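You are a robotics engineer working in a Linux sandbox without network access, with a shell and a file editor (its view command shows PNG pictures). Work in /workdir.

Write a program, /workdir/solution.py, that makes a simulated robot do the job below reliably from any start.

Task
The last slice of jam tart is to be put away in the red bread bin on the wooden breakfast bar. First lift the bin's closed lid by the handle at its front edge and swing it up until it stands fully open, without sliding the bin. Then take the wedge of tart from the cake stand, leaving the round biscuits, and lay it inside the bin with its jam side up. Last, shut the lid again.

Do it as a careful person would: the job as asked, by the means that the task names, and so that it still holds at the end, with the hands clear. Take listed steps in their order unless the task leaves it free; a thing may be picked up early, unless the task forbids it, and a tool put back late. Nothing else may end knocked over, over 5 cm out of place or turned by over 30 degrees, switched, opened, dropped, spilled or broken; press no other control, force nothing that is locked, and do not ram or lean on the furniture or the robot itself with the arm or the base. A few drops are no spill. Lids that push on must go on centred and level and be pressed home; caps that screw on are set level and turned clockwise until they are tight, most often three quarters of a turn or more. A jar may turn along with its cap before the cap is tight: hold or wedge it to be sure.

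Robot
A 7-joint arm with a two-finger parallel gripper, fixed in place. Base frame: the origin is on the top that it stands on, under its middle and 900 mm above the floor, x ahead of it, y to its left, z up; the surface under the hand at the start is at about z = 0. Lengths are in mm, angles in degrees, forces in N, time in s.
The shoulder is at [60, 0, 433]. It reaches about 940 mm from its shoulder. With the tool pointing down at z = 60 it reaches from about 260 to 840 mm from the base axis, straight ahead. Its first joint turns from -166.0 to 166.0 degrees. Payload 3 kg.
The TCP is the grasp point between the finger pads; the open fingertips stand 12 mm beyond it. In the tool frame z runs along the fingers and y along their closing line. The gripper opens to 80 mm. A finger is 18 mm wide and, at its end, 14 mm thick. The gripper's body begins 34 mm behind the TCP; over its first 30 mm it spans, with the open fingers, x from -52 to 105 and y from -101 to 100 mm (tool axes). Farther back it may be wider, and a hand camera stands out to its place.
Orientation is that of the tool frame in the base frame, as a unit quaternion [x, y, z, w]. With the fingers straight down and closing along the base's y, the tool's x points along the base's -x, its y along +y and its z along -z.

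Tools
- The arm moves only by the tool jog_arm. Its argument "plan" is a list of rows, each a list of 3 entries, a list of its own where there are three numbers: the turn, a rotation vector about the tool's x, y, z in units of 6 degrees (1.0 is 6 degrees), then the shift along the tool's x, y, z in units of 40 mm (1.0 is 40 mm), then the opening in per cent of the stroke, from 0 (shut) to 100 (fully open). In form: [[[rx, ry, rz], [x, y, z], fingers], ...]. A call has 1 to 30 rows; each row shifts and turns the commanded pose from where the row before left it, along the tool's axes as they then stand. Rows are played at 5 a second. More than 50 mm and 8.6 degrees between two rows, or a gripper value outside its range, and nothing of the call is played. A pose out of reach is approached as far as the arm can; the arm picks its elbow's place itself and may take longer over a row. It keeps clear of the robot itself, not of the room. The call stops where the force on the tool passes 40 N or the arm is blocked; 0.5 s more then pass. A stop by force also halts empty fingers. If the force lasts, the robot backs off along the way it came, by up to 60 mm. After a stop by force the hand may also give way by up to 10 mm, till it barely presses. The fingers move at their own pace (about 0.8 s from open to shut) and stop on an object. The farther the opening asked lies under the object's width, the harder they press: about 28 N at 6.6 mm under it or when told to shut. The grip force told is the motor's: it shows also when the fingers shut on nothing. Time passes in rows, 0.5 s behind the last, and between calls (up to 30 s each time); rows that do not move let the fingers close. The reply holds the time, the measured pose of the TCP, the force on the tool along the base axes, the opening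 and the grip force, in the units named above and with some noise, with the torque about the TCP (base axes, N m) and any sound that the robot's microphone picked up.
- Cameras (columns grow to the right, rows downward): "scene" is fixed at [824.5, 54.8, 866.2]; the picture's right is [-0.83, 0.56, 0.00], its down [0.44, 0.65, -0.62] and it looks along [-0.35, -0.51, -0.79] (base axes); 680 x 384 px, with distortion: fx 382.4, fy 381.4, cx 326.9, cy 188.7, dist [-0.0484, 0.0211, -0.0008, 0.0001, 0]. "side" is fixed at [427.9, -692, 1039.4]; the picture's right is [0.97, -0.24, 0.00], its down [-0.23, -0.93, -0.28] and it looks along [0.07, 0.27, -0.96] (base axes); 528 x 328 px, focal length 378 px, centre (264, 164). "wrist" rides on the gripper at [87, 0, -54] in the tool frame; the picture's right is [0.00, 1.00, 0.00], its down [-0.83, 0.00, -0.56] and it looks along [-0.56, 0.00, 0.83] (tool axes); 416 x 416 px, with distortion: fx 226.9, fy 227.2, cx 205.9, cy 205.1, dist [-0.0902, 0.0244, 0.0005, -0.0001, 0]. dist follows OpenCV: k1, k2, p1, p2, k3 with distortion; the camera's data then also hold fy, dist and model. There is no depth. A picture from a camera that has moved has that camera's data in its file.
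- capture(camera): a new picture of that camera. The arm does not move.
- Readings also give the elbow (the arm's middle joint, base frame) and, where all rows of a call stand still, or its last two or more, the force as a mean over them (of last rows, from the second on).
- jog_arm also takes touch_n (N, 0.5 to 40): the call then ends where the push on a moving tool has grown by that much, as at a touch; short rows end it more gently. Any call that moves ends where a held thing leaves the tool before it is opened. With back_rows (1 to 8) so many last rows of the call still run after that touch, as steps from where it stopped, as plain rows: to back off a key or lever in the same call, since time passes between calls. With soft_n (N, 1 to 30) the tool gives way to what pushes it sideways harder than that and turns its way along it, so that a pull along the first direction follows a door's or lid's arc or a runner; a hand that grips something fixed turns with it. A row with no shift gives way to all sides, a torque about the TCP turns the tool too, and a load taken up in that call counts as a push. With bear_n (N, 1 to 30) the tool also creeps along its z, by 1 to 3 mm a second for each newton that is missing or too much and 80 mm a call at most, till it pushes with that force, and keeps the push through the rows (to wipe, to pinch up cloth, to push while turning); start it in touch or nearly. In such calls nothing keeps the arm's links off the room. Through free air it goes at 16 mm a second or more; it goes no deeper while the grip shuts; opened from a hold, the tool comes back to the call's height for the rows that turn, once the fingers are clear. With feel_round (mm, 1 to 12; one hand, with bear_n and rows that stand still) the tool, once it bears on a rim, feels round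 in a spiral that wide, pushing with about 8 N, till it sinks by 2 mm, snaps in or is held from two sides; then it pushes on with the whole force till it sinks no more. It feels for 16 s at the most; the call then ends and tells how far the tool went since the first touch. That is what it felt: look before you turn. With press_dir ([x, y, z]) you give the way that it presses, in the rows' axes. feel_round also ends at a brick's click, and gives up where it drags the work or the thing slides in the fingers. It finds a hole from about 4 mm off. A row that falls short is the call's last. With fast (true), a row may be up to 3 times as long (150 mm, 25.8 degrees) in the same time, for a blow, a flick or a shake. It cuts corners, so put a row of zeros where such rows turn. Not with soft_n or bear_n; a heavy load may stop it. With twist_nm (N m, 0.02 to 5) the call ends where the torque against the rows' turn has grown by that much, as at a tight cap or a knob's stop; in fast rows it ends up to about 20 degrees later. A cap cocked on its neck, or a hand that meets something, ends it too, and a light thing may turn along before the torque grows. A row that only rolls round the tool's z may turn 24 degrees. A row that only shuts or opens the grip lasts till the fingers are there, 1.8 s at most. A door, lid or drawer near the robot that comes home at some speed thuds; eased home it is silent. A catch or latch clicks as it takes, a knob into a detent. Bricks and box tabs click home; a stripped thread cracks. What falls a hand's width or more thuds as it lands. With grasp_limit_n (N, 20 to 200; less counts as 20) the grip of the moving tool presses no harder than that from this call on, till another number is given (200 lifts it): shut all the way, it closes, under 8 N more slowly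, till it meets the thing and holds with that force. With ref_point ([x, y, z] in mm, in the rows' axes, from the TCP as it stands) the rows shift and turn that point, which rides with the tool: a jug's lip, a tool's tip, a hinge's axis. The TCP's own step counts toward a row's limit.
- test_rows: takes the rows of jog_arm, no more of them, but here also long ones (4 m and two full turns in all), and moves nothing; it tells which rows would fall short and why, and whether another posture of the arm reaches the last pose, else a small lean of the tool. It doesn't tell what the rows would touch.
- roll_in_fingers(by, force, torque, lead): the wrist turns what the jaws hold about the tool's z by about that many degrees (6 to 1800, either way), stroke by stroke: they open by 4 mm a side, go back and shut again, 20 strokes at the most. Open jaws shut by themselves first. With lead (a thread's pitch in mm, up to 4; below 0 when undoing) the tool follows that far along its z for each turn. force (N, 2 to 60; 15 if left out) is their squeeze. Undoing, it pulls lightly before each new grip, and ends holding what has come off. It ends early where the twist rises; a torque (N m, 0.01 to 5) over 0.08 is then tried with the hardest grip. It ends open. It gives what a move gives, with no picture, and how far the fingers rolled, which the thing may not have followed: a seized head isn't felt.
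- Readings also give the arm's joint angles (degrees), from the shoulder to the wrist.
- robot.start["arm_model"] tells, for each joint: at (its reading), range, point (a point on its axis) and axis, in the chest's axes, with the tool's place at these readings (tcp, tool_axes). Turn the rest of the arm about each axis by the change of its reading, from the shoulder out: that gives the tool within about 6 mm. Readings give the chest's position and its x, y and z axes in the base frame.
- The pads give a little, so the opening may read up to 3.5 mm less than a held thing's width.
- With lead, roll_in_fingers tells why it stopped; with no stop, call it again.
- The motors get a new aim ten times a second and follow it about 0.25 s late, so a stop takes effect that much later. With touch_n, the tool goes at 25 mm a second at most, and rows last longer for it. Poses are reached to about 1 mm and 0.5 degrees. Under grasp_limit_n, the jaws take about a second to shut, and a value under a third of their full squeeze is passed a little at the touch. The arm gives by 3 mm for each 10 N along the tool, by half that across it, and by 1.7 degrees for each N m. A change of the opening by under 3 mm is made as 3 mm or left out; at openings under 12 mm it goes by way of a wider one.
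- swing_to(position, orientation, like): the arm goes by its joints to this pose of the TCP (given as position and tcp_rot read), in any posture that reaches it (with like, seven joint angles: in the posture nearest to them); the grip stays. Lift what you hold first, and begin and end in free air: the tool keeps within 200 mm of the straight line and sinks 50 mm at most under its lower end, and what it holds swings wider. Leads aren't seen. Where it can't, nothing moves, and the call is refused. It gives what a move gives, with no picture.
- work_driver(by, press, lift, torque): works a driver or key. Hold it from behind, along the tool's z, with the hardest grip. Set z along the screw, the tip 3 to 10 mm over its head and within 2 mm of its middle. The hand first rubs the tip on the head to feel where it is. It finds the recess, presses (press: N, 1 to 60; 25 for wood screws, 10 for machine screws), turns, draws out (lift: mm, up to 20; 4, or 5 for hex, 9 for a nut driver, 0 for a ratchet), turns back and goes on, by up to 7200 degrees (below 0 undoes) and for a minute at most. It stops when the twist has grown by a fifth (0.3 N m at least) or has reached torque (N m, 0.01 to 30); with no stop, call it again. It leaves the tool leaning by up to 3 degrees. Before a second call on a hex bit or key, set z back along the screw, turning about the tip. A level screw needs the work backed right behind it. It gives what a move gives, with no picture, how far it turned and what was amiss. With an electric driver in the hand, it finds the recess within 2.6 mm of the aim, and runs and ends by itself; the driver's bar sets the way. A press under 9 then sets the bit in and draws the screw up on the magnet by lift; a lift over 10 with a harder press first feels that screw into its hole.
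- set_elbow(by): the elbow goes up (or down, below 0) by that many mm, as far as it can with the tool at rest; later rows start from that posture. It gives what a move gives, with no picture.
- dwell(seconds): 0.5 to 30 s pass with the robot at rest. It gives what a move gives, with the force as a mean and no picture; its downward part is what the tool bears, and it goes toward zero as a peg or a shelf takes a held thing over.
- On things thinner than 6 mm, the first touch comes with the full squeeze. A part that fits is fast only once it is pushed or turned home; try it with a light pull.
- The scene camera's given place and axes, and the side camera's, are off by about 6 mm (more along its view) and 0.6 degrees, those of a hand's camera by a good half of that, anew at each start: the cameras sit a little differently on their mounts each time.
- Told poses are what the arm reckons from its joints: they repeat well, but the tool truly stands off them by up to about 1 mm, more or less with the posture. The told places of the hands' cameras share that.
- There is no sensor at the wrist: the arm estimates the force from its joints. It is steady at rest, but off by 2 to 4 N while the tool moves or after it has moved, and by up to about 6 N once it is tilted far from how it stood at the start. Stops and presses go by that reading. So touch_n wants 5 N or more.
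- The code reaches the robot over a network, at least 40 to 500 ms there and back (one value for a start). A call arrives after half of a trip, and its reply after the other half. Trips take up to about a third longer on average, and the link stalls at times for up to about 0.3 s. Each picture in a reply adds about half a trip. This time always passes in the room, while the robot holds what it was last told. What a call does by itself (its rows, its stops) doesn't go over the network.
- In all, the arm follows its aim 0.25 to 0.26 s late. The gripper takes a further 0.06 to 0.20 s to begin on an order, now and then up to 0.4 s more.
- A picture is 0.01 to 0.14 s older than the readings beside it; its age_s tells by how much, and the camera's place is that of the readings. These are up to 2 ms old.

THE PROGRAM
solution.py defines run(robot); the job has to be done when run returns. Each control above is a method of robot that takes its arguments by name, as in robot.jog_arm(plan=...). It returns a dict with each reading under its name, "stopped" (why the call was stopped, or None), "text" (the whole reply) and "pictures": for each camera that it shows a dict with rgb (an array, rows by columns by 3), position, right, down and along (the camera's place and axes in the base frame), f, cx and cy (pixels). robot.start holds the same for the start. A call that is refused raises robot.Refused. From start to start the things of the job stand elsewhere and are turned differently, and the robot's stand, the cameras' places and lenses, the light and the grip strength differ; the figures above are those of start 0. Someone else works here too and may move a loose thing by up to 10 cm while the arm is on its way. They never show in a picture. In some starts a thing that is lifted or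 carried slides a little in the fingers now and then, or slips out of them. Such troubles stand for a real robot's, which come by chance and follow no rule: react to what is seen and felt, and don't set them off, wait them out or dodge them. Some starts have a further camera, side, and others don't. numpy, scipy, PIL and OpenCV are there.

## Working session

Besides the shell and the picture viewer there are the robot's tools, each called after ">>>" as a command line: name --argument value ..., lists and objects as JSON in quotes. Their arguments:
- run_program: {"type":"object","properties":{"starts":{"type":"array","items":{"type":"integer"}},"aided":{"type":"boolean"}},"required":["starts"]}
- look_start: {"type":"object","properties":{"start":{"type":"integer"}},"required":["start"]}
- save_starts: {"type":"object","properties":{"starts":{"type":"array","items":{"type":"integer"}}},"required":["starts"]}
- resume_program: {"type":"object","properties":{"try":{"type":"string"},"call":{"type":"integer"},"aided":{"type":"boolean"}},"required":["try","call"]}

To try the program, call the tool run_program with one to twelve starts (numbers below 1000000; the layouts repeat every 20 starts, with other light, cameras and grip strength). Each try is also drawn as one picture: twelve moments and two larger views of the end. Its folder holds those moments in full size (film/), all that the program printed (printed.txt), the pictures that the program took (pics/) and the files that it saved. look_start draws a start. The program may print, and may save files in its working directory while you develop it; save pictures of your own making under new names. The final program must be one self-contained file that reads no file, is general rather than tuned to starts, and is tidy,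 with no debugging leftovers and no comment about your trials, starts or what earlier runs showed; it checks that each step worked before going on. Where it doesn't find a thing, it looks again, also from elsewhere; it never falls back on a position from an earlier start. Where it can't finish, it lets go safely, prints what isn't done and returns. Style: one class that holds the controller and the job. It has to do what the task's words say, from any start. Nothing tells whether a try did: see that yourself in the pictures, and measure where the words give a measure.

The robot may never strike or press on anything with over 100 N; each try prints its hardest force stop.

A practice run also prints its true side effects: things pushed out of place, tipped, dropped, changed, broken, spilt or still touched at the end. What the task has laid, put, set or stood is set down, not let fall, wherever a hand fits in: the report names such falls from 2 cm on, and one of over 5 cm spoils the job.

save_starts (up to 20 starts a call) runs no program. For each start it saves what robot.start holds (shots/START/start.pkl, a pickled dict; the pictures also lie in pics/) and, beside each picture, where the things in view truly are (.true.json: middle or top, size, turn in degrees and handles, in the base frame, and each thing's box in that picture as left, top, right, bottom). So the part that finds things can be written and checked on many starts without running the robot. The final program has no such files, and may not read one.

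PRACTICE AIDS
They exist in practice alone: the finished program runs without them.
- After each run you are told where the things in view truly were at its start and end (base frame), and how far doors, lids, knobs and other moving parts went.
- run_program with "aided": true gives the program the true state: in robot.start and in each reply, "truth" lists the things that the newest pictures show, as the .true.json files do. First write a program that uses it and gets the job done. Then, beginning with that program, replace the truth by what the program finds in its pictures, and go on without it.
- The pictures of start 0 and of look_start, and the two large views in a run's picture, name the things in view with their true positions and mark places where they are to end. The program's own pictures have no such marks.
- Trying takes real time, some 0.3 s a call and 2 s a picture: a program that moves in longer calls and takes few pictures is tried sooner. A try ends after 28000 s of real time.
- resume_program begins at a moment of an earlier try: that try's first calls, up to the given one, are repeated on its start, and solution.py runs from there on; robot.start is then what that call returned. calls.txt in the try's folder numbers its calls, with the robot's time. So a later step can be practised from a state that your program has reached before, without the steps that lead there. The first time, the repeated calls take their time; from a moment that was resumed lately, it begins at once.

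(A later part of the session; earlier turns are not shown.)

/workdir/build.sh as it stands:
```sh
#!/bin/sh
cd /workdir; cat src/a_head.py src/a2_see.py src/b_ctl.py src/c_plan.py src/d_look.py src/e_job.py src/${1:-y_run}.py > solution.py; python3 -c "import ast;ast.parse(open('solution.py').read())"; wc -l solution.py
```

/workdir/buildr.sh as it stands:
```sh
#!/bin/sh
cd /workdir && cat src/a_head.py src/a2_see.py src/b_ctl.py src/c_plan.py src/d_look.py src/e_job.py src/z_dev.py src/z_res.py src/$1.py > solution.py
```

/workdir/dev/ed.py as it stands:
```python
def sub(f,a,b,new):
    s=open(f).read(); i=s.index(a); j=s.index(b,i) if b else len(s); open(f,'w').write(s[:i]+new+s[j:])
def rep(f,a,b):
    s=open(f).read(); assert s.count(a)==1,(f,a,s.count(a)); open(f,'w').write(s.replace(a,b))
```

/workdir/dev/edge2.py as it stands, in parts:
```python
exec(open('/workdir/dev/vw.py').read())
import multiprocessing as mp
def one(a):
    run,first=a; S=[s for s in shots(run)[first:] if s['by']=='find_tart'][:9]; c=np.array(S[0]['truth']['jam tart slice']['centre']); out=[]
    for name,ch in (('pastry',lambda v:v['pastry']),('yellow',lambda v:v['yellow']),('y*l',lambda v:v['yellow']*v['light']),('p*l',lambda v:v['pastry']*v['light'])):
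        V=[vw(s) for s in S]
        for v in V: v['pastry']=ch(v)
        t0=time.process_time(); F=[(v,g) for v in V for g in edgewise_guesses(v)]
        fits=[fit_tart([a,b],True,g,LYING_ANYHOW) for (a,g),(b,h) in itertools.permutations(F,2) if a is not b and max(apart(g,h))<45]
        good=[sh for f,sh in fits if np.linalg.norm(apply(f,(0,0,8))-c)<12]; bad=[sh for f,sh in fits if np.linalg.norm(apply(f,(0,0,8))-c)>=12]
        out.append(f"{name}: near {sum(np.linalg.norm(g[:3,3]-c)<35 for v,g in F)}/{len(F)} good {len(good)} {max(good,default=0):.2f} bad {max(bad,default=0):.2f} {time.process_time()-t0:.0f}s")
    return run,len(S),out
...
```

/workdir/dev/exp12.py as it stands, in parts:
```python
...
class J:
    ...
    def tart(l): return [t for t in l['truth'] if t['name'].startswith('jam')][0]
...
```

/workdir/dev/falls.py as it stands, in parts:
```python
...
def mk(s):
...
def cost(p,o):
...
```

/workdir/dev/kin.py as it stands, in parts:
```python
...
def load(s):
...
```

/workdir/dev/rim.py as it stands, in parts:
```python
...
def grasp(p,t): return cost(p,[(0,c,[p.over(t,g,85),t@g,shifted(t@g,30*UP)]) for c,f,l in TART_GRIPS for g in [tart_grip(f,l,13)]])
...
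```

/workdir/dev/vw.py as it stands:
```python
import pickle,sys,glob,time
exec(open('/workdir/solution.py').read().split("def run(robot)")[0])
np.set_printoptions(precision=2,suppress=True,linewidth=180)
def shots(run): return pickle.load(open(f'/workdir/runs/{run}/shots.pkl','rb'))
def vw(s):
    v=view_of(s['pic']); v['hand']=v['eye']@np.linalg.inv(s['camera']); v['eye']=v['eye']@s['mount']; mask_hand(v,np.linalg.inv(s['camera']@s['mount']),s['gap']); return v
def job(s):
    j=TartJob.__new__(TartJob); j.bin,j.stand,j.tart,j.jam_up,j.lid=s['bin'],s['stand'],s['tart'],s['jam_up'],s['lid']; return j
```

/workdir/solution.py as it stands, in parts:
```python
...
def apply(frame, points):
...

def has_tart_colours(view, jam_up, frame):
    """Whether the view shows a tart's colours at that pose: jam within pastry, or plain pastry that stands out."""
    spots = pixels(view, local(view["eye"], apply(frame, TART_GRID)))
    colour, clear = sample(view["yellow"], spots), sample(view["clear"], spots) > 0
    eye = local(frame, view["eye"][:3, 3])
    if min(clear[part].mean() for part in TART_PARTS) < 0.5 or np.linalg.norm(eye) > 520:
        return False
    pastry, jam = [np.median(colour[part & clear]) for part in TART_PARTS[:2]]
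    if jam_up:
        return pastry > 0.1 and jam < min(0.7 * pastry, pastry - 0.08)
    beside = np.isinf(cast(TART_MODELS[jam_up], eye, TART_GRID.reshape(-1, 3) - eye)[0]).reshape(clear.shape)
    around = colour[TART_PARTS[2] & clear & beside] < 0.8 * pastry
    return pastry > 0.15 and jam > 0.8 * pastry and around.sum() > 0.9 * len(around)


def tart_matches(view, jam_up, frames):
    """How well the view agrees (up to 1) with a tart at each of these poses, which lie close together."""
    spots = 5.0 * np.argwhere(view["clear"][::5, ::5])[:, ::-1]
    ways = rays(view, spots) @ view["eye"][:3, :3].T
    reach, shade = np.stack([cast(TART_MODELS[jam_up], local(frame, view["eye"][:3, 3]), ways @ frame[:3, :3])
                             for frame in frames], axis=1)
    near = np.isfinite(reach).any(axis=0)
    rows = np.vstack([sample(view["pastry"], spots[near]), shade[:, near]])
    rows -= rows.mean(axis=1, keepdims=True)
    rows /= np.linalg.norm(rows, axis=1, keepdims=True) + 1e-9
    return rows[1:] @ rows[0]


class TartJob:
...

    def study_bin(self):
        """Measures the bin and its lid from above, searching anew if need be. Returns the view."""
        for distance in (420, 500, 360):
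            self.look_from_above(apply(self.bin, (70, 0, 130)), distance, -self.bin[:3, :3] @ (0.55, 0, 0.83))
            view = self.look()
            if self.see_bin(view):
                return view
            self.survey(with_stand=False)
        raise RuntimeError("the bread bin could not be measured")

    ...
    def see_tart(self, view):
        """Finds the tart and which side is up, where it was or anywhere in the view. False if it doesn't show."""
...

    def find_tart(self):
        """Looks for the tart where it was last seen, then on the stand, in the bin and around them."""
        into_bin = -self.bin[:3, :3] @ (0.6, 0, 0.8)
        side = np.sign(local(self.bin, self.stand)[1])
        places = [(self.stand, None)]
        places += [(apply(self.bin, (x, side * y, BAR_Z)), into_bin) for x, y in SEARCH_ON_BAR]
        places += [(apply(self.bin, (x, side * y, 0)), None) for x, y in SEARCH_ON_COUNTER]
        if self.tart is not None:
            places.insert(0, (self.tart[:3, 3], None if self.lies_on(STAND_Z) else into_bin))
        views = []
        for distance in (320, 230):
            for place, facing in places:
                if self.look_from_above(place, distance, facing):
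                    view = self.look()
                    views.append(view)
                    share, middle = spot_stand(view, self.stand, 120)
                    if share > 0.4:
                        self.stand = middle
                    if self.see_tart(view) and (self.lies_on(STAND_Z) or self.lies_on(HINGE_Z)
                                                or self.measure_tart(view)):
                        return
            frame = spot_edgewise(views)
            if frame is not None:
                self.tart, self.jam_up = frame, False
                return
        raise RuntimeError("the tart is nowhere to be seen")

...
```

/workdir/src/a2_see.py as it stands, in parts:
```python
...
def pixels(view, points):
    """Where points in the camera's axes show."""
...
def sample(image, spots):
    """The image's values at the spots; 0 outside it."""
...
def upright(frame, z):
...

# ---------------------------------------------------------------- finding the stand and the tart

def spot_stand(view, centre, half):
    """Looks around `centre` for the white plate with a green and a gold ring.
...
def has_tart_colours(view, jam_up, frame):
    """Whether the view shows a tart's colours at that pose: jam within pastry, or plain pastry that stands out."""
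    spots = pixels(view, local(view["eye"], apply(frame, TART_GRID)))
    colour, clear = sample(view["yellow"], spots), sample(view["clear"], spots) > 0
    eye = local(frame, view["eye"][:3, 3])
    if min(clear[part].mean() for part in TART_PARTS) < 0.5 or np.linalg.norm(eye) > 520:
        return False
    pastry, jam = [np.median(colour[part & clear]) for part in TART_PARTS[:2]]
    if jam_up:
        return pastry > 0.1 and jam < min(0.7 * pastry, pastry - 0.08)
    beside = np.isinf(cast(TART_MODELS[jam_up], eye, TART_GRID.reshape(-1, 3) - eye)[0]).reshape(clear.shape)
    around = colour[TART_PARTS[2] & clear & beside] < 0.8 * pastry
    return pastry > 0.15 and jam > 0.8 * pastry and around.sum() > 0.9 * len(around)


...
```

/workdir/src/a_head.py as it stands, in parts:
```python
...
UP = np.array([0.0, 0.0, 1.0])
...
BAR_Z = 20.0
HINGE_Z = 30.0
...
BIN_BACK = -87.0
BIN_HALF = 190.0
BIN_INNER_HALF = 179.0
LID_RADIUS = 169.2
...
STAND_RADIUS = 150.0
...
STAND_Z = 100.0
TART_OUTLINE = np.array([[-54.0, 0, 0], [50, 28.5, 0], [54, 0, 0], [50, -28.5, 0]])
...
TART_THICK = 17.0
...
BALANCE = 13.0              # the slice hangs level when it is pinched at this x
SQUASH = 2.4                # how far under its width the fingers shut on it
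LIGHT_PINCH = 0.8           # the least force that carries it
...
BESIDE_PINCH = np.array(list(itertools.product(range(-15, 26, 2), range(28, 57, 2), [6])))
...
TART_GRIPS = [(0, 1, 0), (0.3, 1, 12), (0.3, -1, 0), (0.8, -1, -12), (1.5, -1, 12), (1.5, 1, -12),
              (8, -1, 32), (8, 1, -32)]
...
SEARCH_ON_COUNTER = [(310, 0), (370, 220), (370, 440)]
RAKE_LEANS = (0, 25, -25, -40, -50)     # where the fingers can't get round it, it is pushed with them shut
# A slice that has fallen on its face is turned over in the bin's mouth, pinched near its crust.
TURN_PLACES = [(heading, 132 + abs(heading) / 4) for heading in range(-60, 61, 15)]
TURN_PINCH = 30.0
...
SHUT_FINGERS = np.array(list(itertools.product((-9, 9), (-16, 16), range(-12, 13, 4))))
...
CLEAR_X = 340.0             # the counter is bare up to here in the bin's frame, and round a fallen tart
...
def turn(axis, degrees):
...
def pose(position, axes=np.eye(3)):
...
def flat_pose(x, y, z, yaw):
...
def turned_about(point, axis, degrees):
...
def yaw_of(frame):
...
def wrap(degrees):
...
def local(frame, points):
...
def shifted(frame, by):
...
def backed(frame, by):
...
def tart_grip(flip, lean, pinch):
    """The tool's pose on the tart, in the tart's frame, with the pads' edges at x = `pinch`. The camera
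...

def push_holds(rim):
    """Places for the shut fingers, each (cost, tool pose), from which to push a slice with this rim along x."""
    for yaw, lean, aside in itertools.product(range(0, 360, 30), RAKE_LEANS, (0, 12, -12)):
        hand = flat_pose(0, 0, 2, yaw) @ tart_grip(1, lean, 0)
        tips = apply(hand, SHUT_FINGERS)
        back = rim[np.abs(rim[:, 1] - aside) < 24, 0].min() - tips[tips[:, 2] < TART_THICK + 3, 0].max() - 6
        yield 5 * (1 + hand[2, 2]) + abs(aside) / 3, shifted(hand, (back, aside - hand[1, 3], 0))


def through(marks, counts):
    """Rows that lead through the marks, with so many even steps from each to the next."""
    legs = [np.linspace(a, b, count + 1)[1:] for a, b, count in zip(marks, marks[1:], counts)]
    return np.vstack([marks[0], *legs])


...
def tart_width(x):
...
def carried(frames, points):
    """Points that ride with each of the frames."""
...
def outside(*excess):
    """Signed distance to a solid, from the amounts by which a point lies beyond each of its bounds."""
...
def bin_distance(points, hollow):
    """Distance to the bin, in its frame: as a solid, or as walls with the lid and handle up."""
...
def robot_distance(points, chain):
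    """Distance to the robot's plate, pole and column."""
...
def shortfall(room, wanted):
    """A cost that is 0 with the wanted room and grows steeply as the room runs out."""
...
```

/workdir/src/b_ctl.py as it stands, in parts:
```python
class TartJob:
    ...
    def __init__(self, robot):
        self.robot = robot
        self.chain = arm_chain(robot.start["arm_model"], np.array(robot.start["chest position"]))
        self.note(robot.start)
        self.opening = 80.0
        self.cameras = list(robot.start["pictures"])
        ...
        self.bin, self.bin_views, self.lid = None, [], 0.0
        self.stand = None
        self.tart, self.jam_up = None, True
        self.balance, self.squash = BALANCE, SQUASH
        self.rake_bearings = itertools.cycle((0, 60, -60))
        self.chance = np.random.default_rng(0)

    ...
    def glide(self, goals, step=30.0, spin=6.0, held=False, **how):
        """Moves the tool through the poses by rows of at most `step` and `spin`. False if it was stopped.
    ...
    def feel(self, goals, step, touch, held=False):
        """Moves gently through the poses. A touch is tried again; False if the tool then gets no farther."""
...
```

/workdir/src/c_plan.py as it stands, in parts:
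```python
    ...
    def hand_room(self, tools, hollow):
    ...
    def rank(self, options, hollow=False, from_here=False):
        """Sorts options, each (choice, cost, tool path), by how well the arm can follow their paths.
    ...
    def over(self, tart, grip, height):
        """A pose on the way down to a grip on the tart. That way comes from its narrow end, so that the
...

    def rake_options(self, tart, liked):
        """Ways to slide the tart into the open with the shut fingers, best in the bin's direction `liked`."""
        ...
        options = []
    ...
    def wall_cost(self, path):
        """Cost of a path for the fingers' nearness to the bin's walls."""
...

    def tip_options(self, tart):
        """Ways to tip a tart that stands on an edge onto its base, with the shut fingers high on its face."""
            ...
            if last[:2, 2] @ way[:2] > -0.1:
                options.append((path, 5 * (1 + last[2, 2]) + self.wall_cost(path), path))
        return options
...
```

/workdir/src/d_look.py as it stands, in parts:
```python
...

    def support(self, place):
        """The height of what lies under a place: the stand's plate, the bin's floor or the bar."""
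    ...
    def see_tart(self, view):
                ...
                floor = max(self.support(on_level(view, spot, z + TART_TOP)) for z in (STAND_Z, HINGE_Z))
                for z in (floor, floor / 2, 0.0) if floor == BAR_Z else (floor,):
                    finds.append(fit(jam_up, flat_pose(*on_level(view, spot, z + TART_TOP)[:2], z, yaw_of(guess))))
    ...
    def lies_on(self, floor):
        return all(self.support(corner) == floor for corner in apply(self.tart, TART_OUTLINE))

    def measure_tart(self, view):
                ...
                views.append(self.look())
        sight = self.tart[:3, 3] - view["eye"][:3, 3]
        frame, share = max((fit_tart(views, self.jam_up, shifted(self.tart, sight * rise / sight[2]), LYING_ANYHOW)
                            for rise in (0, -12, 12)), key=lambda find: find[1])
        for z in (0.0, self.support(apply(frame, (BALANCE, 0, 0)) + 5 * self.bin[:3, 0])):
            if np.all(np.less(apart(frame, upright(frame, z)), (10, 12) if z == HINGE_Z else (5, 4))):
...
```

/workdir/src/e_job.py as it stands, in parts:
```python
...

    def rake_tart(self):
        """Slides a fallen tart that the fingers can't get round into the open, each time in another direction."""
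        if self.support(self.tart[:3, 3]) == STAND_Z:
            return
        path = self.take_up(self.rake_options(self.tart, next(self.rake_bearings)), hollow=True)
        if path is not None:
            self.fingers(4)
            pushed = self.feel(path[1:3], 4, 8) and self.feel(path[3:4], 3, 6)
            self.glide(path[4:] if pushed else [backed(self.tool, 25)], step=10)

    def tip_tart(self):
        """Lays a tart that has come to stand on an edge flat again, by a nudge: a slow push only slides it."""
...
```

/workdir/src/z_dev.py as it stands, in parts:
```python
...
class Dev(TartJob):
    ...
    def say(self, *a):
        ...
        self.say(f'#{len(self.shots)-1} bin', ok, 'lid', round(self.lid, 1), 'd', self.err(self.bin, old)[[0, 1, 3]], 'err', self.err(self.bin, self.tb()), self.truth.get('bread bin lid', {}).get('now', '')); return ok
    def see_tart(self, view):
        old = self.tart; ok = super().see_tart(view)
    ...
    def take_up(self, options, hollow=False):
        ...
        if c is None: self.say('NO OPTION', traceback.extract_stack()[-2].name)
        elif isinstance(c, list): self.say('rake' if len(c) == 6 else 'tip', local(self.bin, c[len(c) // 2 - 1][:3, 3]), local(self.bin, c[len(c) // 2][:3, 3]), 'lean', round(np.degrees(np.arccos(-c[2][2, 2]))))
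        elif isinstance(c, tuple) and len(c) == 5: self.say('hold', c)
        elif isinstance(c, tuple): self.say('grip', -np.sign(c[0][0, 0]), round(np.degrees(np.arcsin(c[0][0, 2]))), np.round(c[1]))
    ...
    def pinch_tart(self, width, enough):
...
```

View /tmp/v.png

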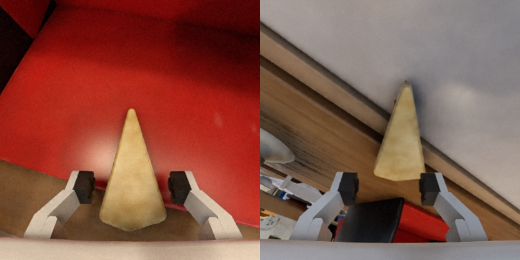

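```bash
cd /workdir && cat > dev/fp.py <<'EOF'
exec(open('/workdir/dev/vw.py').read())
import multiprocessing as mp
src=open('/workdir/solution.py').read(); fn=src[src.index('def has_tart_colours'):src.index('def tart_matches')]
def one(f):
    S=pickle.load(open(f,'rb')); out=[]
    K=[i for i,s in enumerate(S) if s['by'] in('find_tart','study_bin') and s['stand'] is not None and s['bin'] is not None and 'jam tart slice' in s['truth']]
    for i in K[2:14]:
        s=S[i]; v=vw(s); c=np.array(s['truth']['jam tart slice']['centre']); r=[]
        for th in ('0.8','0.9'):
            exec(fn.replace('beside] < 0.8 *','beside] < '+th+' *').replace('beside] < 0.9 *','beside] < '+th+' *'),globals())
            j=job(s); j.tart=None; ok=j.see_tart(v)
            r.append(0 if not ok else 1 if np.linalg.norm(apply(j.tart,(0,0,8))-c)<45 else 2)
        out.append((f.split('/')[1],i,*r))
    return out
with mp.Pool() as p: R=sum(p.map(one,sorted(glob.glob('/workdir/runs/0[3-9]*/shots.pkl')),chunksize=1),[])
print(len(R),[np.bincount([r[k] for r in R]) for k in (2,3)]); print([r for r in R if r[2]!=r[3] or r[2]==2])
EOF
(time OMP_NUM_THREADS=1 timeout 570 python3 dev/fp.py) 2>&1 | cut -c1-1500
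```

```text
343 [array([133, 210]), array([133, 210])]
[]

real	9m26.396s
user	17m24.683s
sys	0m13.918s
```

```bash
cd /workdir && cat > dev/where.py <<'EOF'
exec(open('/workdir/dev/vw.py').read())
import re,os
rows=[]; n=0
for f in sorted(glob.glob('runs/0[3-7]*/log.txt')):
    d=os.path.dirname(f)
    if not os.path.exists(d+'/shots.pkl'): continue
    L=open(f).read().splitlines()
    if not any('hold (' in l for l in L[:8]): continue
    S=pickle.load(open(d+'/shots.pkl','rb')); B=S[-1]['bin']; st=S[-1]['stand']; n+=1
    for i,l in enumerate(L):
        if 'LOST at' in l and 'LOST' not in L[i-1]:
            p=np.array(re.findall(r'-?[\d.]+',l.split('at')[1]),float); q=local(B,p); r=np.linalg.norm((p-st)[:2]); t=int(l.split()[0])
            nx=[s for s in S if s['clock']>t+2 and s['by']=='find_tart']; tr=nx[0]['truth'].get('jam tart slice') if nx else None
            zone='plate' if r<125 else 'rim' if r<195 and q[2]>100 else 'high' if q[2]>100 else 'low' if q[0]>175 else 'bin'
            rows.append((zone,d[5:],q.round(),round(r),tr and tr['tilt']))
print(n,'runs')
for z in('plate','rim','high','low','bin'):
    k=[r for r in rows if r[0]==z]; print(z,len(k),[r[4] for r in k if r[4] is not None])
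    if z in('rim',):
        for r in k: print('   ',*r[1:])
EOF
python3 dev/where.py
```

```text
47 runs
plate 3 [4, 0, 0]
rim 2 [5, 0]
    039_start121 [179. 421. 134.] 129 5
    076_start271 [239. 291. 135.] 173 0
high 9 [0, 0, 180, 0, 0, 90, 0, 0, 180]
low 7 [19, 172, 5, 0, 180, 163, 11]
bin 5 [0, 180, 13, 20, 180]
```

```bash
cd /workdir && python3 - <<'EOF'
import sys; sys.path.insert(0,'dev')
from ed import *
rep('src/a2_see.py','& clear & beside] < 0.8 * pastry','& clear & beside] < 0.9 * pastry')
rep('src/a2_see.py','''# ---------------------------------------------------------------- finding the stand and the tart

''','''# ---------------------------------------------------------------- finding the bar's edge, the stand and the tart

def spot_bar(views, frame):
    """Looks before the bin, whose frame is given, for the line where the wood of the bar meets the white counter.
    Returns (share of the line found, a frame on it with x away from the bar)."""
    lines = np.array([frame @ flat_pose(x, 0, 0, yaw) for x in range(170, 380, 2) for yaw in np.arange(-15, 15.1, 0.5)])
    points = carried(lines, np.array(list(itertools.product((-12, -4, 4, 12), range(-500, 501, 25), [0]))))
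    found, seen = 0.0, 0.0
    for view in views:
        spots = pixels(view, local(view["eye"], points)).reshape(len(lines), 4, -1, 2)
        colour, clear = sample(view["pastry"], spots), sample(view["clear"], spots).min(axis=1)
        step = colour[:, :2].min(axis=1) - colour[:, 2:].max(axis=1)
        found, seen = found + (np.clip(step / 0.1, 0, 1) * clear).sum(axis=1), seen + clear.sum(axis=1)
    return found.max() / max(seen[found.argmax()], 10), lines[found.argmax()]


''')
EOF
./build.sh; cat > dev/bar.py <<'EOF'
exec(open('/workdir/dev/vw.py').read())
import multiprocessing as mp
def one(f):
    S=pickle.load(open(f,'rb')); out=[]
    if S[-1]['bin'] is None: return None
    B=S[-1]['bin']; st=S[-1]['stand']
    G=[[i-1,i,i+1] for i,s in enumerate(S[:-1]) if s['by']=='measure_tart' and S[i-1]['by']=='find_tart' and S[i+1]['by']=='measure_tart'][:3]
    for g in [[i for i,s in enumerate(S) if s['by']=='study_bin'][:1],[i for i,s in enumerate(S) if s['by']=='find_tart'][:1]]+G:
        if not g: out.append('-'); continue
        t0=time.process_time(); sh,L=spot_bar([vw(S[i]) for i in g],B); d=np.linalg.inv(B)@L
        out.append(f'{sh:.2f} x{d[0,3]:.0f} a{yaw_of(d):.1f} s{-local(L,st)[0]:.0f}')
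    return int(f.split('start')[1].split('/')[0])%20,len(G),f.split('/')[3][:3],' | '.join(out)
F=sorted(glob.glob('/workdir/runs/0[3-9]*/shots.pkl'))
with mp.Pool() as p: R=sorted([r for r in p.map(one,F,chunksize=1) if r],key=lambda r:(r[0],-r[1]))
last=None
for r in R:
    if r[0]!=last: print(*r)
    last=r[0]
EOF
time OMP_NUM_THREADS=1 python3 dev/bar.py
```

```text
1611 solution.py
0 3 083 0.34 x260 a-7.0 s138 | 0.63 x286 a-7.5 s167 | 0.91 x288 a-7.5 s169 | 0.92 x290 a-7.0 s168 | 0.94 x288 a-7.5 s169
1 3 039 0.96 x228 a-1.5 s160 | 0.78 x230 a-2.5 s170 | 0.96 x230 a-2.0 s166 | 0.83 x232 a-2.0 s168 | 0.81 x228 a-2.5 s168
2 1 040 0.44 x234 a-9.0 s183 | 0.98 x260 a-10.0 s215 | 0.86 x262 a-9.5 s214
3 3 039 0.90 x218 a-10.5 s167 | 0.73 x216 a-11.0 s169 | 0.72 x218 a-11.0 s171 | 0.71 x220 a-11.0 s173 | 0.71 x220 a-11.0 s173
4 1 040 0.98 x254 a-0.5 s167 | 0.74 x258 a-0.0 s167 | 0.78 x256 a-0.5 s169
5 1 059 0.95 x224 a-0.5 s163 | 0.97 x226 a-1.0 s170 | 0.75 x228 a-0.5 s167
6 3 040 0.65 x230 a-5.0 s176 | 0.73 x252 a-1.5 s172 | 0.83 x256 a-0.5 s168 | 0.63 x256 a-1.0 s172 | 0.62 x256 a-0.5 s168
7 3 039 0.91 x256 a0.0 s164 | 0.62 x256 a-0.5 s168 | 0.60 x260 a0.0 s168 | 0.59 x256 a-1.0 s172 | 0.59 x260 a0.0 s168
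8 1 040 0.79 x210 a3.0 s168 | 0.57 x210 a3.0 s168 | 0.63 x214 a3.0 s172
9 0 039 0.86 x206 a-3.0 s173 | 0.76 x200 a-3.5 s171
10 0 039 0.97 x260 a-0.5 s171 | 0.74 x256 a-0.5 s167
11 3 040 0.13 x190 a-1.5 s84 | 0.74 x314 a3.5 s171 | 0.68 x318 a4.5 s168 | 0.62 x318 a4.0 s172 | 0.83 x316 a4.0 s170
12 2 083 0.30 x294 a3.5 s173 | 0.99 x308 a-0.5 s219 | 0.83 x312 a0.0 s219 | 0.80 x312 a0.0 s219
13 3 083 0.77 x240 a5.0 s122 | 0.44 x248 a7.0 s115 | 0.69 x242 a4.5 s127 | 0.76 x240 a4.0 s129 | 0.76 x244 a4.5 s129
14 1 040 0.98 x254 a7.0 s169 | 0.71 x252 a7.0 s167 | 0.77 x254 a7.0 s169
15 1 051 - | 0.70 x236 a-2.0 s170 | 0.66 x238 a-1.5 s169
16 1 040 0.06 x216 a9.0 s55 | 0.68 x282 a2.0 s170 | 0.62 x282 a2.5 s167
17 3 083 0.39 x280 a-2.0 s204 | 1.00 x298 a-0.5 s210 | 0.98 x298 a-0.5 s210 | 0.89 x298 a-0.5 s210 | 0.80 x298 a-0.5 s210
18 2 040 0.41 x190 a2.5 s44 | 0.55 x230 a-10.5 s187 | 0.90 x262 a-4.5 s172 | 0.72 x262 a-4.5 s172
19 3 033 - | 0.68 x244 a2.5 s117 | 0.76 x246 a0.0 s135 | 0.76 x246 a0.0 s135 | 0.76 x246 a0.5 s132
real	0m32.663s
user	0m58.328s
sys	0m3.562s
```

```bash
cd /workdir && cat > /tmp/e.py <<'EOF'
import sys; sys.path.insert(0,'dev')
from ed import *
f='src/a_head.py'
rep(f,'''RAKE_LEANS = (0, 25, -25, -40, -50)     # where the fingers can't get round it, it is pushed with them shut
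''','''# Where the fingers can't get round it, it is pushed with them shut.
RAKE_LEANS = (0, 25, -25, -40, -50)
SWIVEL_TOUCH = -32.0        # pushed sideways at this x,
SWIVEL_PIVOT = 35.0         # it turns about this one
''')
sub(f,'def push_holds','def through','''def slides(tart):
    """Ways to push the slice straight or to swivel it by its tip. Each is a frame whose x is the line of the push,
    and for pushes of several lengths the slice's motions in three stages."""
    stages, pivot = np.arange(1, 4) / 3, apply(tart, (SWIVEL_PIVOT, 0, 0))
    for bearing in range(0, 360, 15):
        line = flat_pose(*apply(tart, (BALANCE, 0, 0)), yaw_of(tart) + bearing)
        yield line, np.array([[pose(by * line[:3, 0]) for by in length * stages] for length in (40, 75, 110)])
    for side in (1, -1):
        line = flat_pose(*apply(tart, (SWIVEL_TOUCH, 0, 0)), yaw_of(tart) + 80 * side)
        yield line, np.array([[turned_about(pivot, UP, -side * by) for by in angle * stages] for angle in (30, 55, 80)])


def push_holds(rim):
    """The costs and the tool poses of the places from which the shut fingers push a slice with this rim along x."""
    costs, holds = [], []
    for yaw, lean, aside in itertools.product(range(0, 360, 30), RAKE_LEANS, (0, 12, -12)):
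        hand = flat_pose(0, 0, 2, yaw) @ tart_grip(1, lean, 0)
        tips = apply(hand, SHUT_FINGERS)
        near = np.abs(rim[:, 1] - aside) < 24
        back = rim[near, 0].min() - tips[tips[:, 2] < TART_THICK + 3, 0].max() - PUSH_GAP
        costs.append(5 * (1 + hand[2, 2]) + abs(aside) / 3)
        holds.append(shifted(hand, (back, aside - hand[1, 3], 0)))
    return np.array(costs), np.array(holds)


def push_paths(holds, way, motions):
    """For each hold, the tool's way in, along with the slice's motions, and out again."""
    touching = holds[:, :3, 3] + PUSH_GAP * way
    pushing = [apply(motion, touching) for motion in motions]
    eased, back = (pushing[-1] + pushing[-2]) / 2, -holds[:, :3, 2]
    paths = np.repeat(holds[:, None], len(motions) + 5, axis=1)
    paths[:, :2, :3, 3] += np.stack([95 * back, 35 * back], 1)
    paths[:, 3:, :3, 3] = np.stack([*pushing, eased + 35 * back, eased + 95 * back], 1)
    return paths


''')
rep(f,"RAKE_LEANS = (0, 25, -25, -40, -50)\n","RAKE_LEANS = (0, 25, -25, -40, -50)\nPUSH_GAP = 6.0              # they come down this far from it\n")
rep('src/b_ctl.py',"        self.stand = None\n","        self.stand, self.bar = None, None\n")
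f='src/c_plan.py'
sub(f,'    def rake_options','    def tip_options','''    def low_room(self, points):
        """Distance from each point to what is in the way of a sliding thing: walls, the bin's sill, the bar's edge."""
        at_bin = local(self.bin, points)
        x, y, z = np.moveaxis(at_bin, -1, 0)
        rooms = [bin_distance(at_bin, True), outside(x - LID_RADIUS, np.abs(y) - BIN_HALF, z - HINGE_Z),
                 robot_distance(points, self.chain)]
        if self.bar is not None:
            rooms.append(outside(local(self.bar, points)[..., 0], z - BAR_Z))
        return np.min(rooms, axis=0)

    def finger_cost(self, paths):
        """Cost of each path for the shut fingers' nearness to walls and steps."""
        return shortfall(self.low_room(carried(paths, SHUT_FINGERS) + 5 * UP).min(axis=(-2, -1)) - 3, 5.0)

    def place_cost(self, tart):
        """How bad a place is to take the tart up from: for want of room, or for being far from the bin."""
        middle = apply(tart, (BALANCE, 0, 0))
        tart, (x, y, _) = upright(tart, self.support(middle)), local(self.bin, middle)
        grips = [tart_grip(flip, lean, BALANCE) for _, flip, lean in TART_GRIPS]
        tools = np.array([[self.over(tart, grip, height) for height in (0, 40, 85)] for grip in grips])
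        hand = np.minimum(self.hand_room(tools, True).min(-1), 40) - [cost for cost, _, _ in TART_GRIPS]
        fingers = self.low_room(apply(tart, [BESIDE_PINCH, BESIDE_PINCH * (1, -1, 1)])).min()
        return abs(y) / 20 + max(x - CLEAR_X + 20, 40 - x, 0) / 3 - hand.max() - 1.5 * min(fingers, 0)

    def rake_options(self, tart):
        """Ways to slide the tart with the shut fingers to where they can get round it. Their costs vary a little
        at random, so that a push that has failed is not tried over and over."""
        rim = apply(tart, through([*TART_OUTLINE, TART_OUTLINE[0]], (12, 3, 3, 12)) + 8 * UP)
        tightness, options = max(8 - self.low_room(rim).min(), 0), []
        for line, pushes in slides(tart):
            tolls, holds = push_holds(local(line, rim))
            holds = line @ holds
            levels = self.support(holds[:, :3, 3])
            holds[:, 2, 3] += levels - line[2, 3]
            touched = rim[np.linalg.norm(rim[:, :2] - holds[:, None, :2, 3], axis=-1).argmin(axis=1)]
            tolls += 1000 * (levels > touched[:, 2]) + self.chance.uniform(0, 6)
            for motions in pushes:
                paths = push_paths(holds, line[:3, 0], motions)
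                scraping = shortfall(self.low_room(carried(motions, rim)).min() + tightness, 8.0)
                costs = tolls + scraping + self.finger_cost(paths) + self.place_cost(motions[-1] @ tart)
                options += [(list(path), cost, path) for path, cost in zip(paths, costs) if cost < 900]
        return options

''')
rep(f,"5 * (1 + last[2, 2]) + self.wall_cost(path), path))","5 * (1 + last[2, 2]) + self.finger_cost(np.array(path)), path))")
f='src/d_look.py'
sub(f,'    def support','    def see_tart','''    def support(self, places):
        """The height of what lies under each place: the stand's plate, the bin's floor, the bar or the counter."""
        x, y, z = np.moveaxis(local(self.bin, places), -1, 0)
        on_stand = (np.linalg.norm((places - self.stand)[..., :2], axis=-1) < STAND_RADIUS - 10) & (z > STAND_Z - 30)
        in_bin = (BIN_BACK < x) & (x < LID_RADIUS) & (np.abs(y) < BIN_INNER_HALF)
        on_bar = self.bar is None or local(self.bar, places)[..., 0] < 0
        return np.maximum(np.maximum(STAND_Z * on_stand, HINGE_Z * in_bin), BAR_Z * on_bar)

''')
rep(f,"for z in (floor, floor / 2, 0.0) if floor == BAR_Z else (floor,):","for z in (floor,) if floor > BAR_Z else (BAR_Z, BAR_Z / 2, 0.0):")
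rep(f,"        return all(self.support(corner) == floor for corner in apply(self.tart, TART_OUTLINE))","        return all(self.support(apply(self.tart, TART_OUTLINE)) == floor)")
rep(f,'''        sight = self.tart[:3, 3] - view["eye"][:3, 3]
''','''        share, edge = spot_bar(views, self.bin)
        if share > 0.5:
            self.bar = edge
        sight = self.tart[:3, 3] - view["eye"][:3, 3]
''')
rep(f,"for z in (0.0, self.support(apply(frame, (BALANCE, 0, 0)) + 5 * self.bin[:3, 0])):","for z in (0.0, max(self.support(apply(frame, (BALANCE, 0, 0)) + 5 * self.bin[:3, 0]), BAR_Z)):")
f='src/e_job.py'
sub(f,'    def rake_tart','    def tip_tart','''    def rake_tart(self):
        """Slides a fallen tart that the fingers can't get round into the open."""
        if self.support(self.tart[:3, 3]) == STAND_Z:
            return
        path = self.take_up(self.rake_options(self.tart), hollow=True)
        if path is not None:
            self.fingers(4)
            pushed = self.feel(path[1:3], 4, 8) and self.feel(path[3:-2], 3, 6)
            self.glide(path[-2:] if pushed else [backed(self.tool, 25)], step=10)

''')
rep('src/b_ctl.py',"        self.rake_bearings = itertools.cycle((0, 60, -60))\n","")
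rep('src/z_dev.py',"self.say('rake' if len(c) == 6 else 'tip', local(self.bin, c[len(c) // 2 - 1][:3, 3]), local(self.bin, c[len(c) // 2][:3, 3]),","self.say('tip' if len(c) == 4 else 'rake push' if np.allclose(c[3] + c[5], 2 * c[4]) else 'rake swivel', local(self.bin, c[len(c) // 4][:3, 3]), local(self.bin, c[-1 - len(c) // 4][:3, 3]),")
EOF
python3 /tmp/e.py; ./build.sh; grep -n "def setup" -A12 dev/pt.py | cut -c1-220; grep -n "costs" dev/pt.py | cut -c1-260; cat > dev/rim8.py <<'EOF'
exec(open('/workdir/dev/rim.py').read().split("if __name__==")[0])
BARS={0:(288,-7.5),1:(230,-2),2:(262,-9.5),3:(219,-11),4:(256,-.5),5:(227,-.5),6:(256,-.5),7:(258,0),8:(212,3),9:(202,-3),10:(257,-.5),11:(317,4),12:(312,0),13:(242,4.5),14:(254,7),15:(237,-2),16:(282,2.5),17:(298,-.5),18:(262,-4.5),19:(246,0)}
def mk2(s):
    p,t=mk(s); p.bar=p.bin@flat_pose(BARS[s][0],0,0,BARS[s][1]); p.chance=np.random.default_rng(s); return p,t
RIM=through([*TART_OUTLINE,TART_OUTLINE[0]],(12,3,3,12))
def falls():
    rng=np.random.default_rng(3); C=[]
    for s in range(20):
        p,t=mk2(s); x,y,_=local(p.bin,t[:3,3]); spin={0:-95,2:28,7:48,10:48,17:48}.get(s,85)
        marks=np.array([(x,y,0),(285,215,.6),(.75*285+30,54,1)])
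        seg=np.linalg.norm(np.diff(marks[:,:2],axis=0),axis=1); cum=np.r_[0,seg.cumsum()]
        for d in np.arange(3,cum[-1],18.0):
            w=[np.interp(d,cum,marks[:,k]) for k in range(3)]; w0=apply(p.bin,(w[0],w[1],0))
            if np.linalg.norm(w0[:2]-p.stand[:2])<140: continue
            for _ in range(30):
                pos=w0+np.append(rng.normal(0,35,2),0); yaw=yaw_of(t)+spin*w[2]+(rng.normal(0,40) if rng.random()<.7 else rng.uniform(0,360))
                f=flat_pose(*pos[:2],0,yaw); f[2,3]=p.support(apply(f,(13,0,0))); c=apply(f,RIM)
                if p.low_room(c+8*UP).min()<1 or np.linalg.norm(c[:,:2]-p.stand[:2],axis=1).min()<60: continue
                C.append((s,f)); break
    return C
FING=np.array(list(itertools.product((-5,13),(-36,-22,22,36),[8])))
def can(p,t): return p.low_room(apply(t,FING)).min()>0 and grasp(p,t)<999
def one(c):
    s,t=c; p,_=mk2(s); log=[]; rng=np.random.default_rng(1)
    for n in range(6):
        p.tart=t; log.append(f'{local(p.bin,t[:3,3]).round()} h{wrap(yaw_of(t)-yaw_of(p.bin)):.0f}')
        if can(p,t): return s,n,log
        if n==5: break
        t0=time.process_time(); r=p.rank(p.rake_options(t),True)
        if not r: break
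        path=r[0][0]; a,b=path[4][:3,3]-path[3][:3,3],path[5][:3,3]-path[4][:3,3]; ang=3*np.degrees(np.arctan2(np.cross(a,b)[2],a@b))
        t=shifted(t,3*a) if abs(ang)<1 else turned_about(apply(t,(SWIVEL_PIVOT,0,0)),UP,ang)@t
        for _ in range(10):
            u=t@flat_pose(*rng.normal(0,4,2),0,rng.normal(0,8)); u[2,3]=min(t[2,3],p.support(apply(u,(13,0,0))))
            if p.low_room(apply(u,RIM)+8*UP).min()>0: t=u; break
        log.append(f"{'push' if abs(ang)<1 else 'swivel'} {time.process_time()-t0:.0f}s")
    return s,9,log
if __name__=='__main__':
    C=falls()
    with mp.Pool() as pool: R=pool.map(one,C,chunksize=4)
    pickle.dump((C,R),open('/workdir/dev/rim8.pkl','wb'))
    print(len(C),np.bincount([r[1] for r in R]),'swivels',sum(sum('swivel' in x for x in r[2]) for r in R),'pushes',sum(sum('push' in x for x in r[2]) for r in R))
    for r in R:
        if r[1]>5: print(r[0],*r[2][:5])
EOF
time OMP_NUM_THREADS=1 timeout 570 python3 dev/rim8.py
```

```text
1662 solution.py
6:def setup(s):
7-    d,T=load(s); p=TartJob.__new__(TartJob); p.chain=arm_chain(d['arm_model'],np.array(d['chest position'])); p.q=np.radians(d['joint angles'])
8-    piv=T['bread bin lid']['pivot']; p.bin=flat_pose(piv[0],piv[1],0,T['bread bin']['yaw']-90); p.tart=None; p.jam_up=True; p.lid=78
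9-    t=T['jam tart slice']; tart=flat_pose(*t['centre'][:2],100,t['yaw'])
10-    st=[v for k,v in T.items() if k.startswith('cake')]
11-    if st: p.stand=np.array([*st[0]['centre'][:2],100.])
12-    else: p.stand=max((spot_stand(view_of(v), (150, 0), 950) for v in d['pictures'].values()),key=lambda f:f[0])[1]
13-    return p,tart
14-if __name__=='__main__':
15-  for s in range(20):
16-    p,tart=setup(s); out=[]
17-    for h in range(-45,46,15):
18-        r=p.rank([((d,c[1]),cost,path) for d in (105,120,132) for c,cost,path in p.turn_options(p.bin@flat_pose(d,0,HINGE_Z,h),0)],hollow=True)
4:exec(''.join(open(f'/workdir/src/{n}.py').read() for n in ('a_head','a2_see','b_ctl','c_plan','d_look','e_job')).replace("        cost += worst\n","        cost += worst; self.costs=np.sort(cost)\n"))
19:        out.append(f'{p.costs[0]:3.0f}({r[0][0][0]},{r[0][0][1]:2d})' if r else '     -     ')
360 [269  49   7   1   3   1   0   0   0  30] swivels 31 pushes 114
0 [205. 259.  20.] h110 swivel 4s [184. 259.  20.] h83
0 [195. 146.  20.] h72 push 2s [186.  39.  20.] h74 push 3s [186.   1.  20.] h72
2 [157. 297.  20.] h107
3 [193. 299.  20.] h116 swivel 5s [203. 309.  20.] h149 swivel 4s [190. 290.  20.] h122
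3 [219. 291.  20.] h108 push 5s [198. 256.  20.] h110 swivel 4s [175. 250.  20.] h84
3 [174. 259.  20.] h90
5 [143. 397.  20.] h83 push 6s [ 53. 330.  20.] h86
6 [200. 337.  20.] h156 swivel 5s [185. 322.  20.] h129 push 5s [159. 246.  20.] h133
6 [191. 269.  20.] h120 swivel 4s [170. 266.  20.] h93 swivel 3s [147. 267.  20.] h66
6 [202.  72.  20.] h92 push 3s [202.  -5.  20.] h95 swivel 3s [184.  -2.  20.] h65
7 [198. 334.  20.] h79 push 5s [181. 262.  20.] h82 push 4s [141. 246.  20.] h85
7 [204. 259.  20.] h155 swivel 4s [175. 240.  20.] h103 push 3s [154. 270.  20.] h107
8 [129. 391.  20.] h124 push 5s [ 76. 334.  20.] h126
8 [138. 377.  20.] h46 push 4s [138. 270.  20.] h48 push 3s [105. 239.  20.] h52
8 [140. 343.  20.] h72 push 4s [125. 307.  20.] h75 push 4s [ 86. 283.  20.] h78
9 [134. 308.  20.] h152
9 [180. 232.  20.] h116 push 2s [169. 271.  20.] h119 swivel 3s [148. 262.  20.] h93
10 [191. 340.  20.] h110 push 4s [139. 283.  20.] h112
10 [156. 299.  20.] h32 push 4s [136. 268.  20.] h35
11 [217. 299.  20.] h124 swivel 4s [227. 310.  20.] h156 push 4s [200. 236.  20.] h160
12 [167. 385.  20.] h64 push 5s [162. 428.  20.] h66
13 [180. 278.  20.] h-111 push 3s [157. 307.  20.] h-109
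13 [177. 313.  20.] h133 push 4s [153. 278.  20.] h136 push 4s [125. 300.  20.] h139
14 [149. 321.  20.] h123 push 5s [127. 284.  20.] h126
14 [166. 312.  20.] h134 push 4s [162. 271.  20.] h137 swivel 4s [145. 255.  20.] h110
16 [218. 316.  20.] h111 push 5s [184. 248.  20.] h113 push 4s [158. 273.  20.] h117
16 [182. 247.  20.] h81 push 4s [156. 281.  20.] h83
17 [148. 343.  20.] h40 push 6s [108. 339.  20.] h43
17 [197. 363.  20.] h125 swivel 5s [206. 374.  20.] h158 swivel 5s [195. 354.  20.] h131
19 [235. 283.  20.] h149 push 3s [253. 315.  20.] h152 push 3s [254. 350.  20.] h155
real	6m51.456s
user	11m39.256s
sys	1m26.272s
```

```bash
cd /workdir && cat > dev/rim9.py <<'EOF'
exec(open('/workdir/dev/rim8.py').read().split("if __name__=='__main__'")[0])
C,R=pickle.load(open('/workdir/dev/rim8.pkl','rb'))
E=[(f,l,x) for x in (13,0,-12,-22) for f,l in ((1,0),(1,28),(-1,40),(-1,50),(-1,60))]
def two(c):
    s,t=c; p,_=mk2(s); p.tart=t; out=[]
    for f,l,x in E:
        o=[]
        for skew in (0,12,-12,24,-24):
            g=t@flat_pose(x,0,1,skew)@tart_grip(f,l,0)
            for b in range(-75,76,25):
                way=p.bin[:3,:3]@turn(UP,b)[:,0]
                if p.low_room(apply(t,RIM)+8*UP+60*way).min()<3: continue
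                last=shifted(g,60*way); o.append((b,0,[backed(g,95),backed(g,35),g,shifted(g,30*way),last,backed(last,60)]))
        out.append(cost(p,o))
    return out
H=[c for c,r in zip(C,R) if r[1]>5]
with mp.Pool() as pool: K=np.isfinite(pool.map(two,H))
for e,k in zip(E,K.T): print(e,k.sum(),end='; ')
print(); print(len(H),[K[:,:5*i].any(1).sum() for i in (1,2,3,4)])
EOF
time OMP_NUM_THREADS=1 python3 dev/rim9.py
```

```text
(1, 0, 13) 2; (1, 28, 13) 3; (-1, 40, 13) 10; (-1, 50, 13) 11; (-1, 60, 13) 0; (1, 0, 0) 3; (1, 28, 0) 3; (-1, 40, 0) 13; (-1, 50, 0) 11; (-1, 60, 0) 0; (1, 0, -12) 5; (1, 28, -12) 5; (-1, 40, -12) 15; (-1, 50, -12) 10; (-1, 60, -12) 0; (1, 0, -22) 5; (1, 28, -22) 6; (-1, 40, -22) 16; (-1, 50, -22) 8; (-1, 60, -22) 0; 
30 [np.int64(14), np.int64(16), np.int64(19), np.int64(19)]
real	0m26.122s
user	0m47.695s
sys	0m0.760s
```

```bash
cd /workdir && cat > /tmp/e.py <<'EOF'
import sys; sys.path.insert(0,'dev')
from ed import *
f='src/a_head.py'
sub(f,"# Where the fingers can't get round it, it is pushed","# A slice that has fallen on its face",'''# Where it can't be taken up, it is pushed with the shut fingers, or pinched at its origin and dragged.
RAKE_LEANS = (0, 25, -25, -40, -50)
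DRAG_LEANS = (38, 44, 50)
PUSH_GAP = 6.0              # the shut fingers come down this far from it
SWIVEL_TOUCH = -32.0        # pushed sideways at this x,
SWIVEL_PIVOT = 35.0         # it turns about this one
STAGES = np.arange(1, 4) / 3
''')
sub(f,'def slides','def push_holds','''def push_lines(tart):
    """Ways to push the slice straight or to swivel it by its tip. Each is a frame whose x is the line of the push,
    and the slice's motions in stages for pushes of several lengths."""
    pivot = apply(tart, (SWIVEL_PIVOT, 0, 0))
    for bearing in range(0, 360, 15):
        line = flat_pose(*apply(tart, (BALANCE, 0, 0)), yaw_of(tart) + bearing)
        yield line, np.array([[pose(by * line[:3, 0]) for by in length * STAGES] for length in (40, 75, 110)])
    for side in (1, -1):
        line = flat_pose(*apply(tart, (SWIVEL_TOUCH, 0, 0)), yaw_of(tart) + 80 * side)
        yield line, np.array([[turned_about(pivot, UP, -side * by) for by in angle * STAGES] for angle in (30, 55, 80)])


''')
sub(f,'def push_paths','def through','''def sliding_paths(holds, gap, motions):
    """For each hold, the tool's way in, across the gap, along with the slice's motions, and out again."""
    sliding = [apply(motion, holds[:, :3, 3] + gap) for motion in motions]
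    eased, back = apply(motions[-1], holds[:, :3, 3]), -holds[:, :3, 2]
    paths = np.repeat(holds[:, None], len(motions) + 5, axis=1)
    paths[:, :2, :3, 3] += np.stack([95 * back, 35 * back], 1)
    paths[:, 3:, :3, 3] = np.stack([*sliding, eased + 35 * back, eased + 95 * back], 1)
    return paths


def drags(tart):
    """Ways to drag the slice, which the shutting fingers may turn a little. Each is (motions, costs, tool paths)."""
    for skew, bearing, length in itertools.product((0, 12, -12, 24, -24), range(105, 256, 25), (50, 90)):
        held, way = tart @ flat_pose(0, 0, 1, skew), turn(UP, yaw_of(tart) + skew + bearing)[:, 0]
        moves = np.array([pose(by * way) for by in length * STAGES])
        paths = sliding_paths(np.array([held @ tart_grip(-1, lean, 0) for lean in DRAG_LEANS]), 0, moves)
        yield moves @ held @ np.linalg.inv(tart), 15 + abs(skew) / 8 + abs(bearing - 180) / 25, paths


''')
f='src/c_plan.py'
sub(f,'    def place_cost','    def tip_options','''    def place_cost(self, tart):
        """How bad a place is to take the tart up from: for want of room, or for being far from the bin's mouth."""
        middle = apply(tart, (BALANCE, 0, 0))
        tart, (x, y, _) = upright(tart, self.support(middle)), local(self.bin, middle)
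        grips = TART_GRIPS + [(25, -1, lean) for lean in DRAG_LEANS]
        tools = np.array([[backed(tart @ tart_grip(flip, lean, BALANCE), by) for by in (0, 40, 85)]
                          for _, flip, lean in grips])
        hand = np.minimum(self.hand_room(tools, True).min(-1), 30) - [cost for cost, _, _ in grips]
        blocked = self.low_room(apply(tart, [BESIDE_PINCH, BESIDE_PINCH * (1, -1, 1)])) < 0
        astray = max(x - CLEAR_X + 20, min(abs(y), BIN_HALF + 40) - x, 0)
        return abs(y) / 20 + astray / 2 + 200 * blocked.mean() - hand.max()

    def pushes(self, tart, rim):
        """Ways to push the tart, each (motions, costs, tool paths). The fingers keep to the level they start over."""
        for line, lengths in push_lines(tart):
            costs, holds = push_holds(local(line, rim))
            holds = line @ holds
            levels = self.support(holds[:, :3, 3])
            holds[:, 2, 3] += levels - line[2, 3]
            touched = rim[np.linalg.norm(rim[:, :2] - holds[:, None, :2, 3], axis=-1).argmin(axis=1)]
            costs += 1000 * (levels > touched[:, 2])
            for motions in lengths:
                yield motions, costs, sliding_paths(holds, PUSH_GAP * line[:3, 0], motions)

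    def rake_options(self, tart):
        """Ways to slide the tart to where it can be taken up. Their costs vary a little at random,
        so that one that has failed is not tried over and over."""
        rim = apply(tart, through([*TART_OUTLINE, TART_OUTLINE[0]], (12, 3, 3, 12)) + 8 * UP)
        tightness, options = max(8 - self.low_room(rim).min(), 0), []
        for dragged, ways in ((False, self.pushes(tart, rim)), (True, drags(tart))):
            for motions, tolls, paths in ways:
                scraping = shortfall(self.low_room(carried(motions, rim)).min() + tightness, 8.0)
                outcome = self.place_cost(motions[-1] @ tart) + self.chance.uniform(0, 8)
                costs = tolls + self.finger_cost(paths) + scraping + outcome
                options += [((list(path), dragged), cost, path) for path, cost in zip(paths, costs) if cost < 900]
        return options

''')
f='src/e_job.py'
sub(f,'    def rake_tart','    def tip_tart','''    def rake_tart(self):
        """Slides a fallen tart that can't be taken up into the open."""
        choice = None if self.lies_on(STAND_Z) else self.take_up(self.rake_options(self.tart), hollow=True)
        if choice is None:
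            return
        path, dragged = choice
        opening = tart_width(0) + 20 if dragged else 4
        self.fingers(opening)
        going = self.feel(path[1:3], 4, 8)
        if going and dragged:
            self.fingers(tart_width(0) + 5)
            going = self.pinch_tart(tart_width(0) - SQUASH, LIGHT_PINCH)
        going = going and self.feel(path[3:-2], 3, 6)
        self.fingers(opening)
        self.glide(path[-2:] if going else [backed(self.tool, 25)], step=10)

''')
rep(f,"choice = None if self.lies_on(STAND_Z) else self.take_up(self.rake_options(self.tart), hollow=True)\n        if choice","if self.support(self.tart[:3, 3]) == STAND_Z:\n            return\n        choice = self.take_up(self.rake_options(self.tart), hollow=True)\n        if choice")
sub('src/z_dev.py',"        elif isinstance(c, list):","        elif isinstance(c, tuple) and len(c) == 5","""        elif isinstance(c, list): self.say('tip', local(self.bin, c[1][:3, 3]), local(self.bin, c[2][:3, 3]))
        elif isinstance(c, tuple) and isinstance(c[0], list): p = c[0]; self.say('rake', 'drag' if c[1] else 'push' if np.allclose(p[3] + p[5], 2 * p[4]) else 'swivel', local(self.bin, p[2][:3, 3]), local(self.bin, p[5][:3, 3]), 'lean', round(np.degrees(np.arccos(-p[2][2, 2]))), 'room', self.hand_room(np.array(p), True).min().round())
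""")
sub('dev/rim8.py',"        path=r[0][0];","        for _ in range(10):","""        path,dr=r[0][0]; a,b=path[4][:3,3]-path[3][:3,3],path[5][:3,3]-path[4][:3,3]; ang=3*np.degrees(np.arctan2(np.cross(a,b)[2],a@b))
        if dr: t=flat_pose(*t[:3,3],np.degrees(np.arctan2(path[2][1,2],path[2][0,2])))
        t=shifted(t,3*a) if abs(ang)<1 else turned_about(apply(t,(SWIVEL_PIVOT,0,0)),UP,ang)@t
""")
rep('dev/rim8.py',"{'push' if abs(ang)<1","{'drag' if dr else 'push' if abs(ang)<1")
rep('dev/rim8.py',"'swivels',","'drags',sum(sum('drag' in x for x in r[2]) for r in R),'swivels',")
EOF
python3 /tmp/e.py; ./build.sh; time OMP_NUM_THREADS=1 timeout 575 python3 dev/rim8.py
```

```text
1688 solution.py
360 [269  69   6   1   3   0   0   0   0  12] drags 32 swivels 13 pushes 68
2 [157. 297.  20.] h107
3 [174. 259.  20.] h90
7 [198. 334.  20.] h79 push 6s [181. 262.  20.] h82 push 4s [172. 297.  20.] h86
8 [138. 377.  20.] h46 push 5s [138. 270.  20.] h48 push 4s [114. 233.  20.] h52
9 [134. 308.  20.] h152
10 [156. 299.  20.] h32 push 6s [136. 268.  20.] h35
12 [167. 385.  20.] h64 push 5s [162. 428.  20.] h66
13 [180. 278.  20.] h-111 push 3s [166. 312.  20.] h-109 push 5s [149. 283.  20.] h-105
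14 [149. 321.  20.] h123 push 5s [127. 284.  20.] h126
14 [166. 312.  20.] h134 push 5s [162. 236.  20.] h137 push 3s [124. 239.  20.] h140
16 [182. 247.  20.] h81 push 4s [175. 289.  20.] h83 push 5s [147. 252.  20.] h87
17 [148. 343.  20.] h40 push 6s [108. 339.  20.] h43
real	6m30.533s
user	10m54.723s
sys	1m21.748s
```

```bash
cd /workdir && cp -r src bak/src_084 && ./buildr.sh r13
```

```text
(no output)
```

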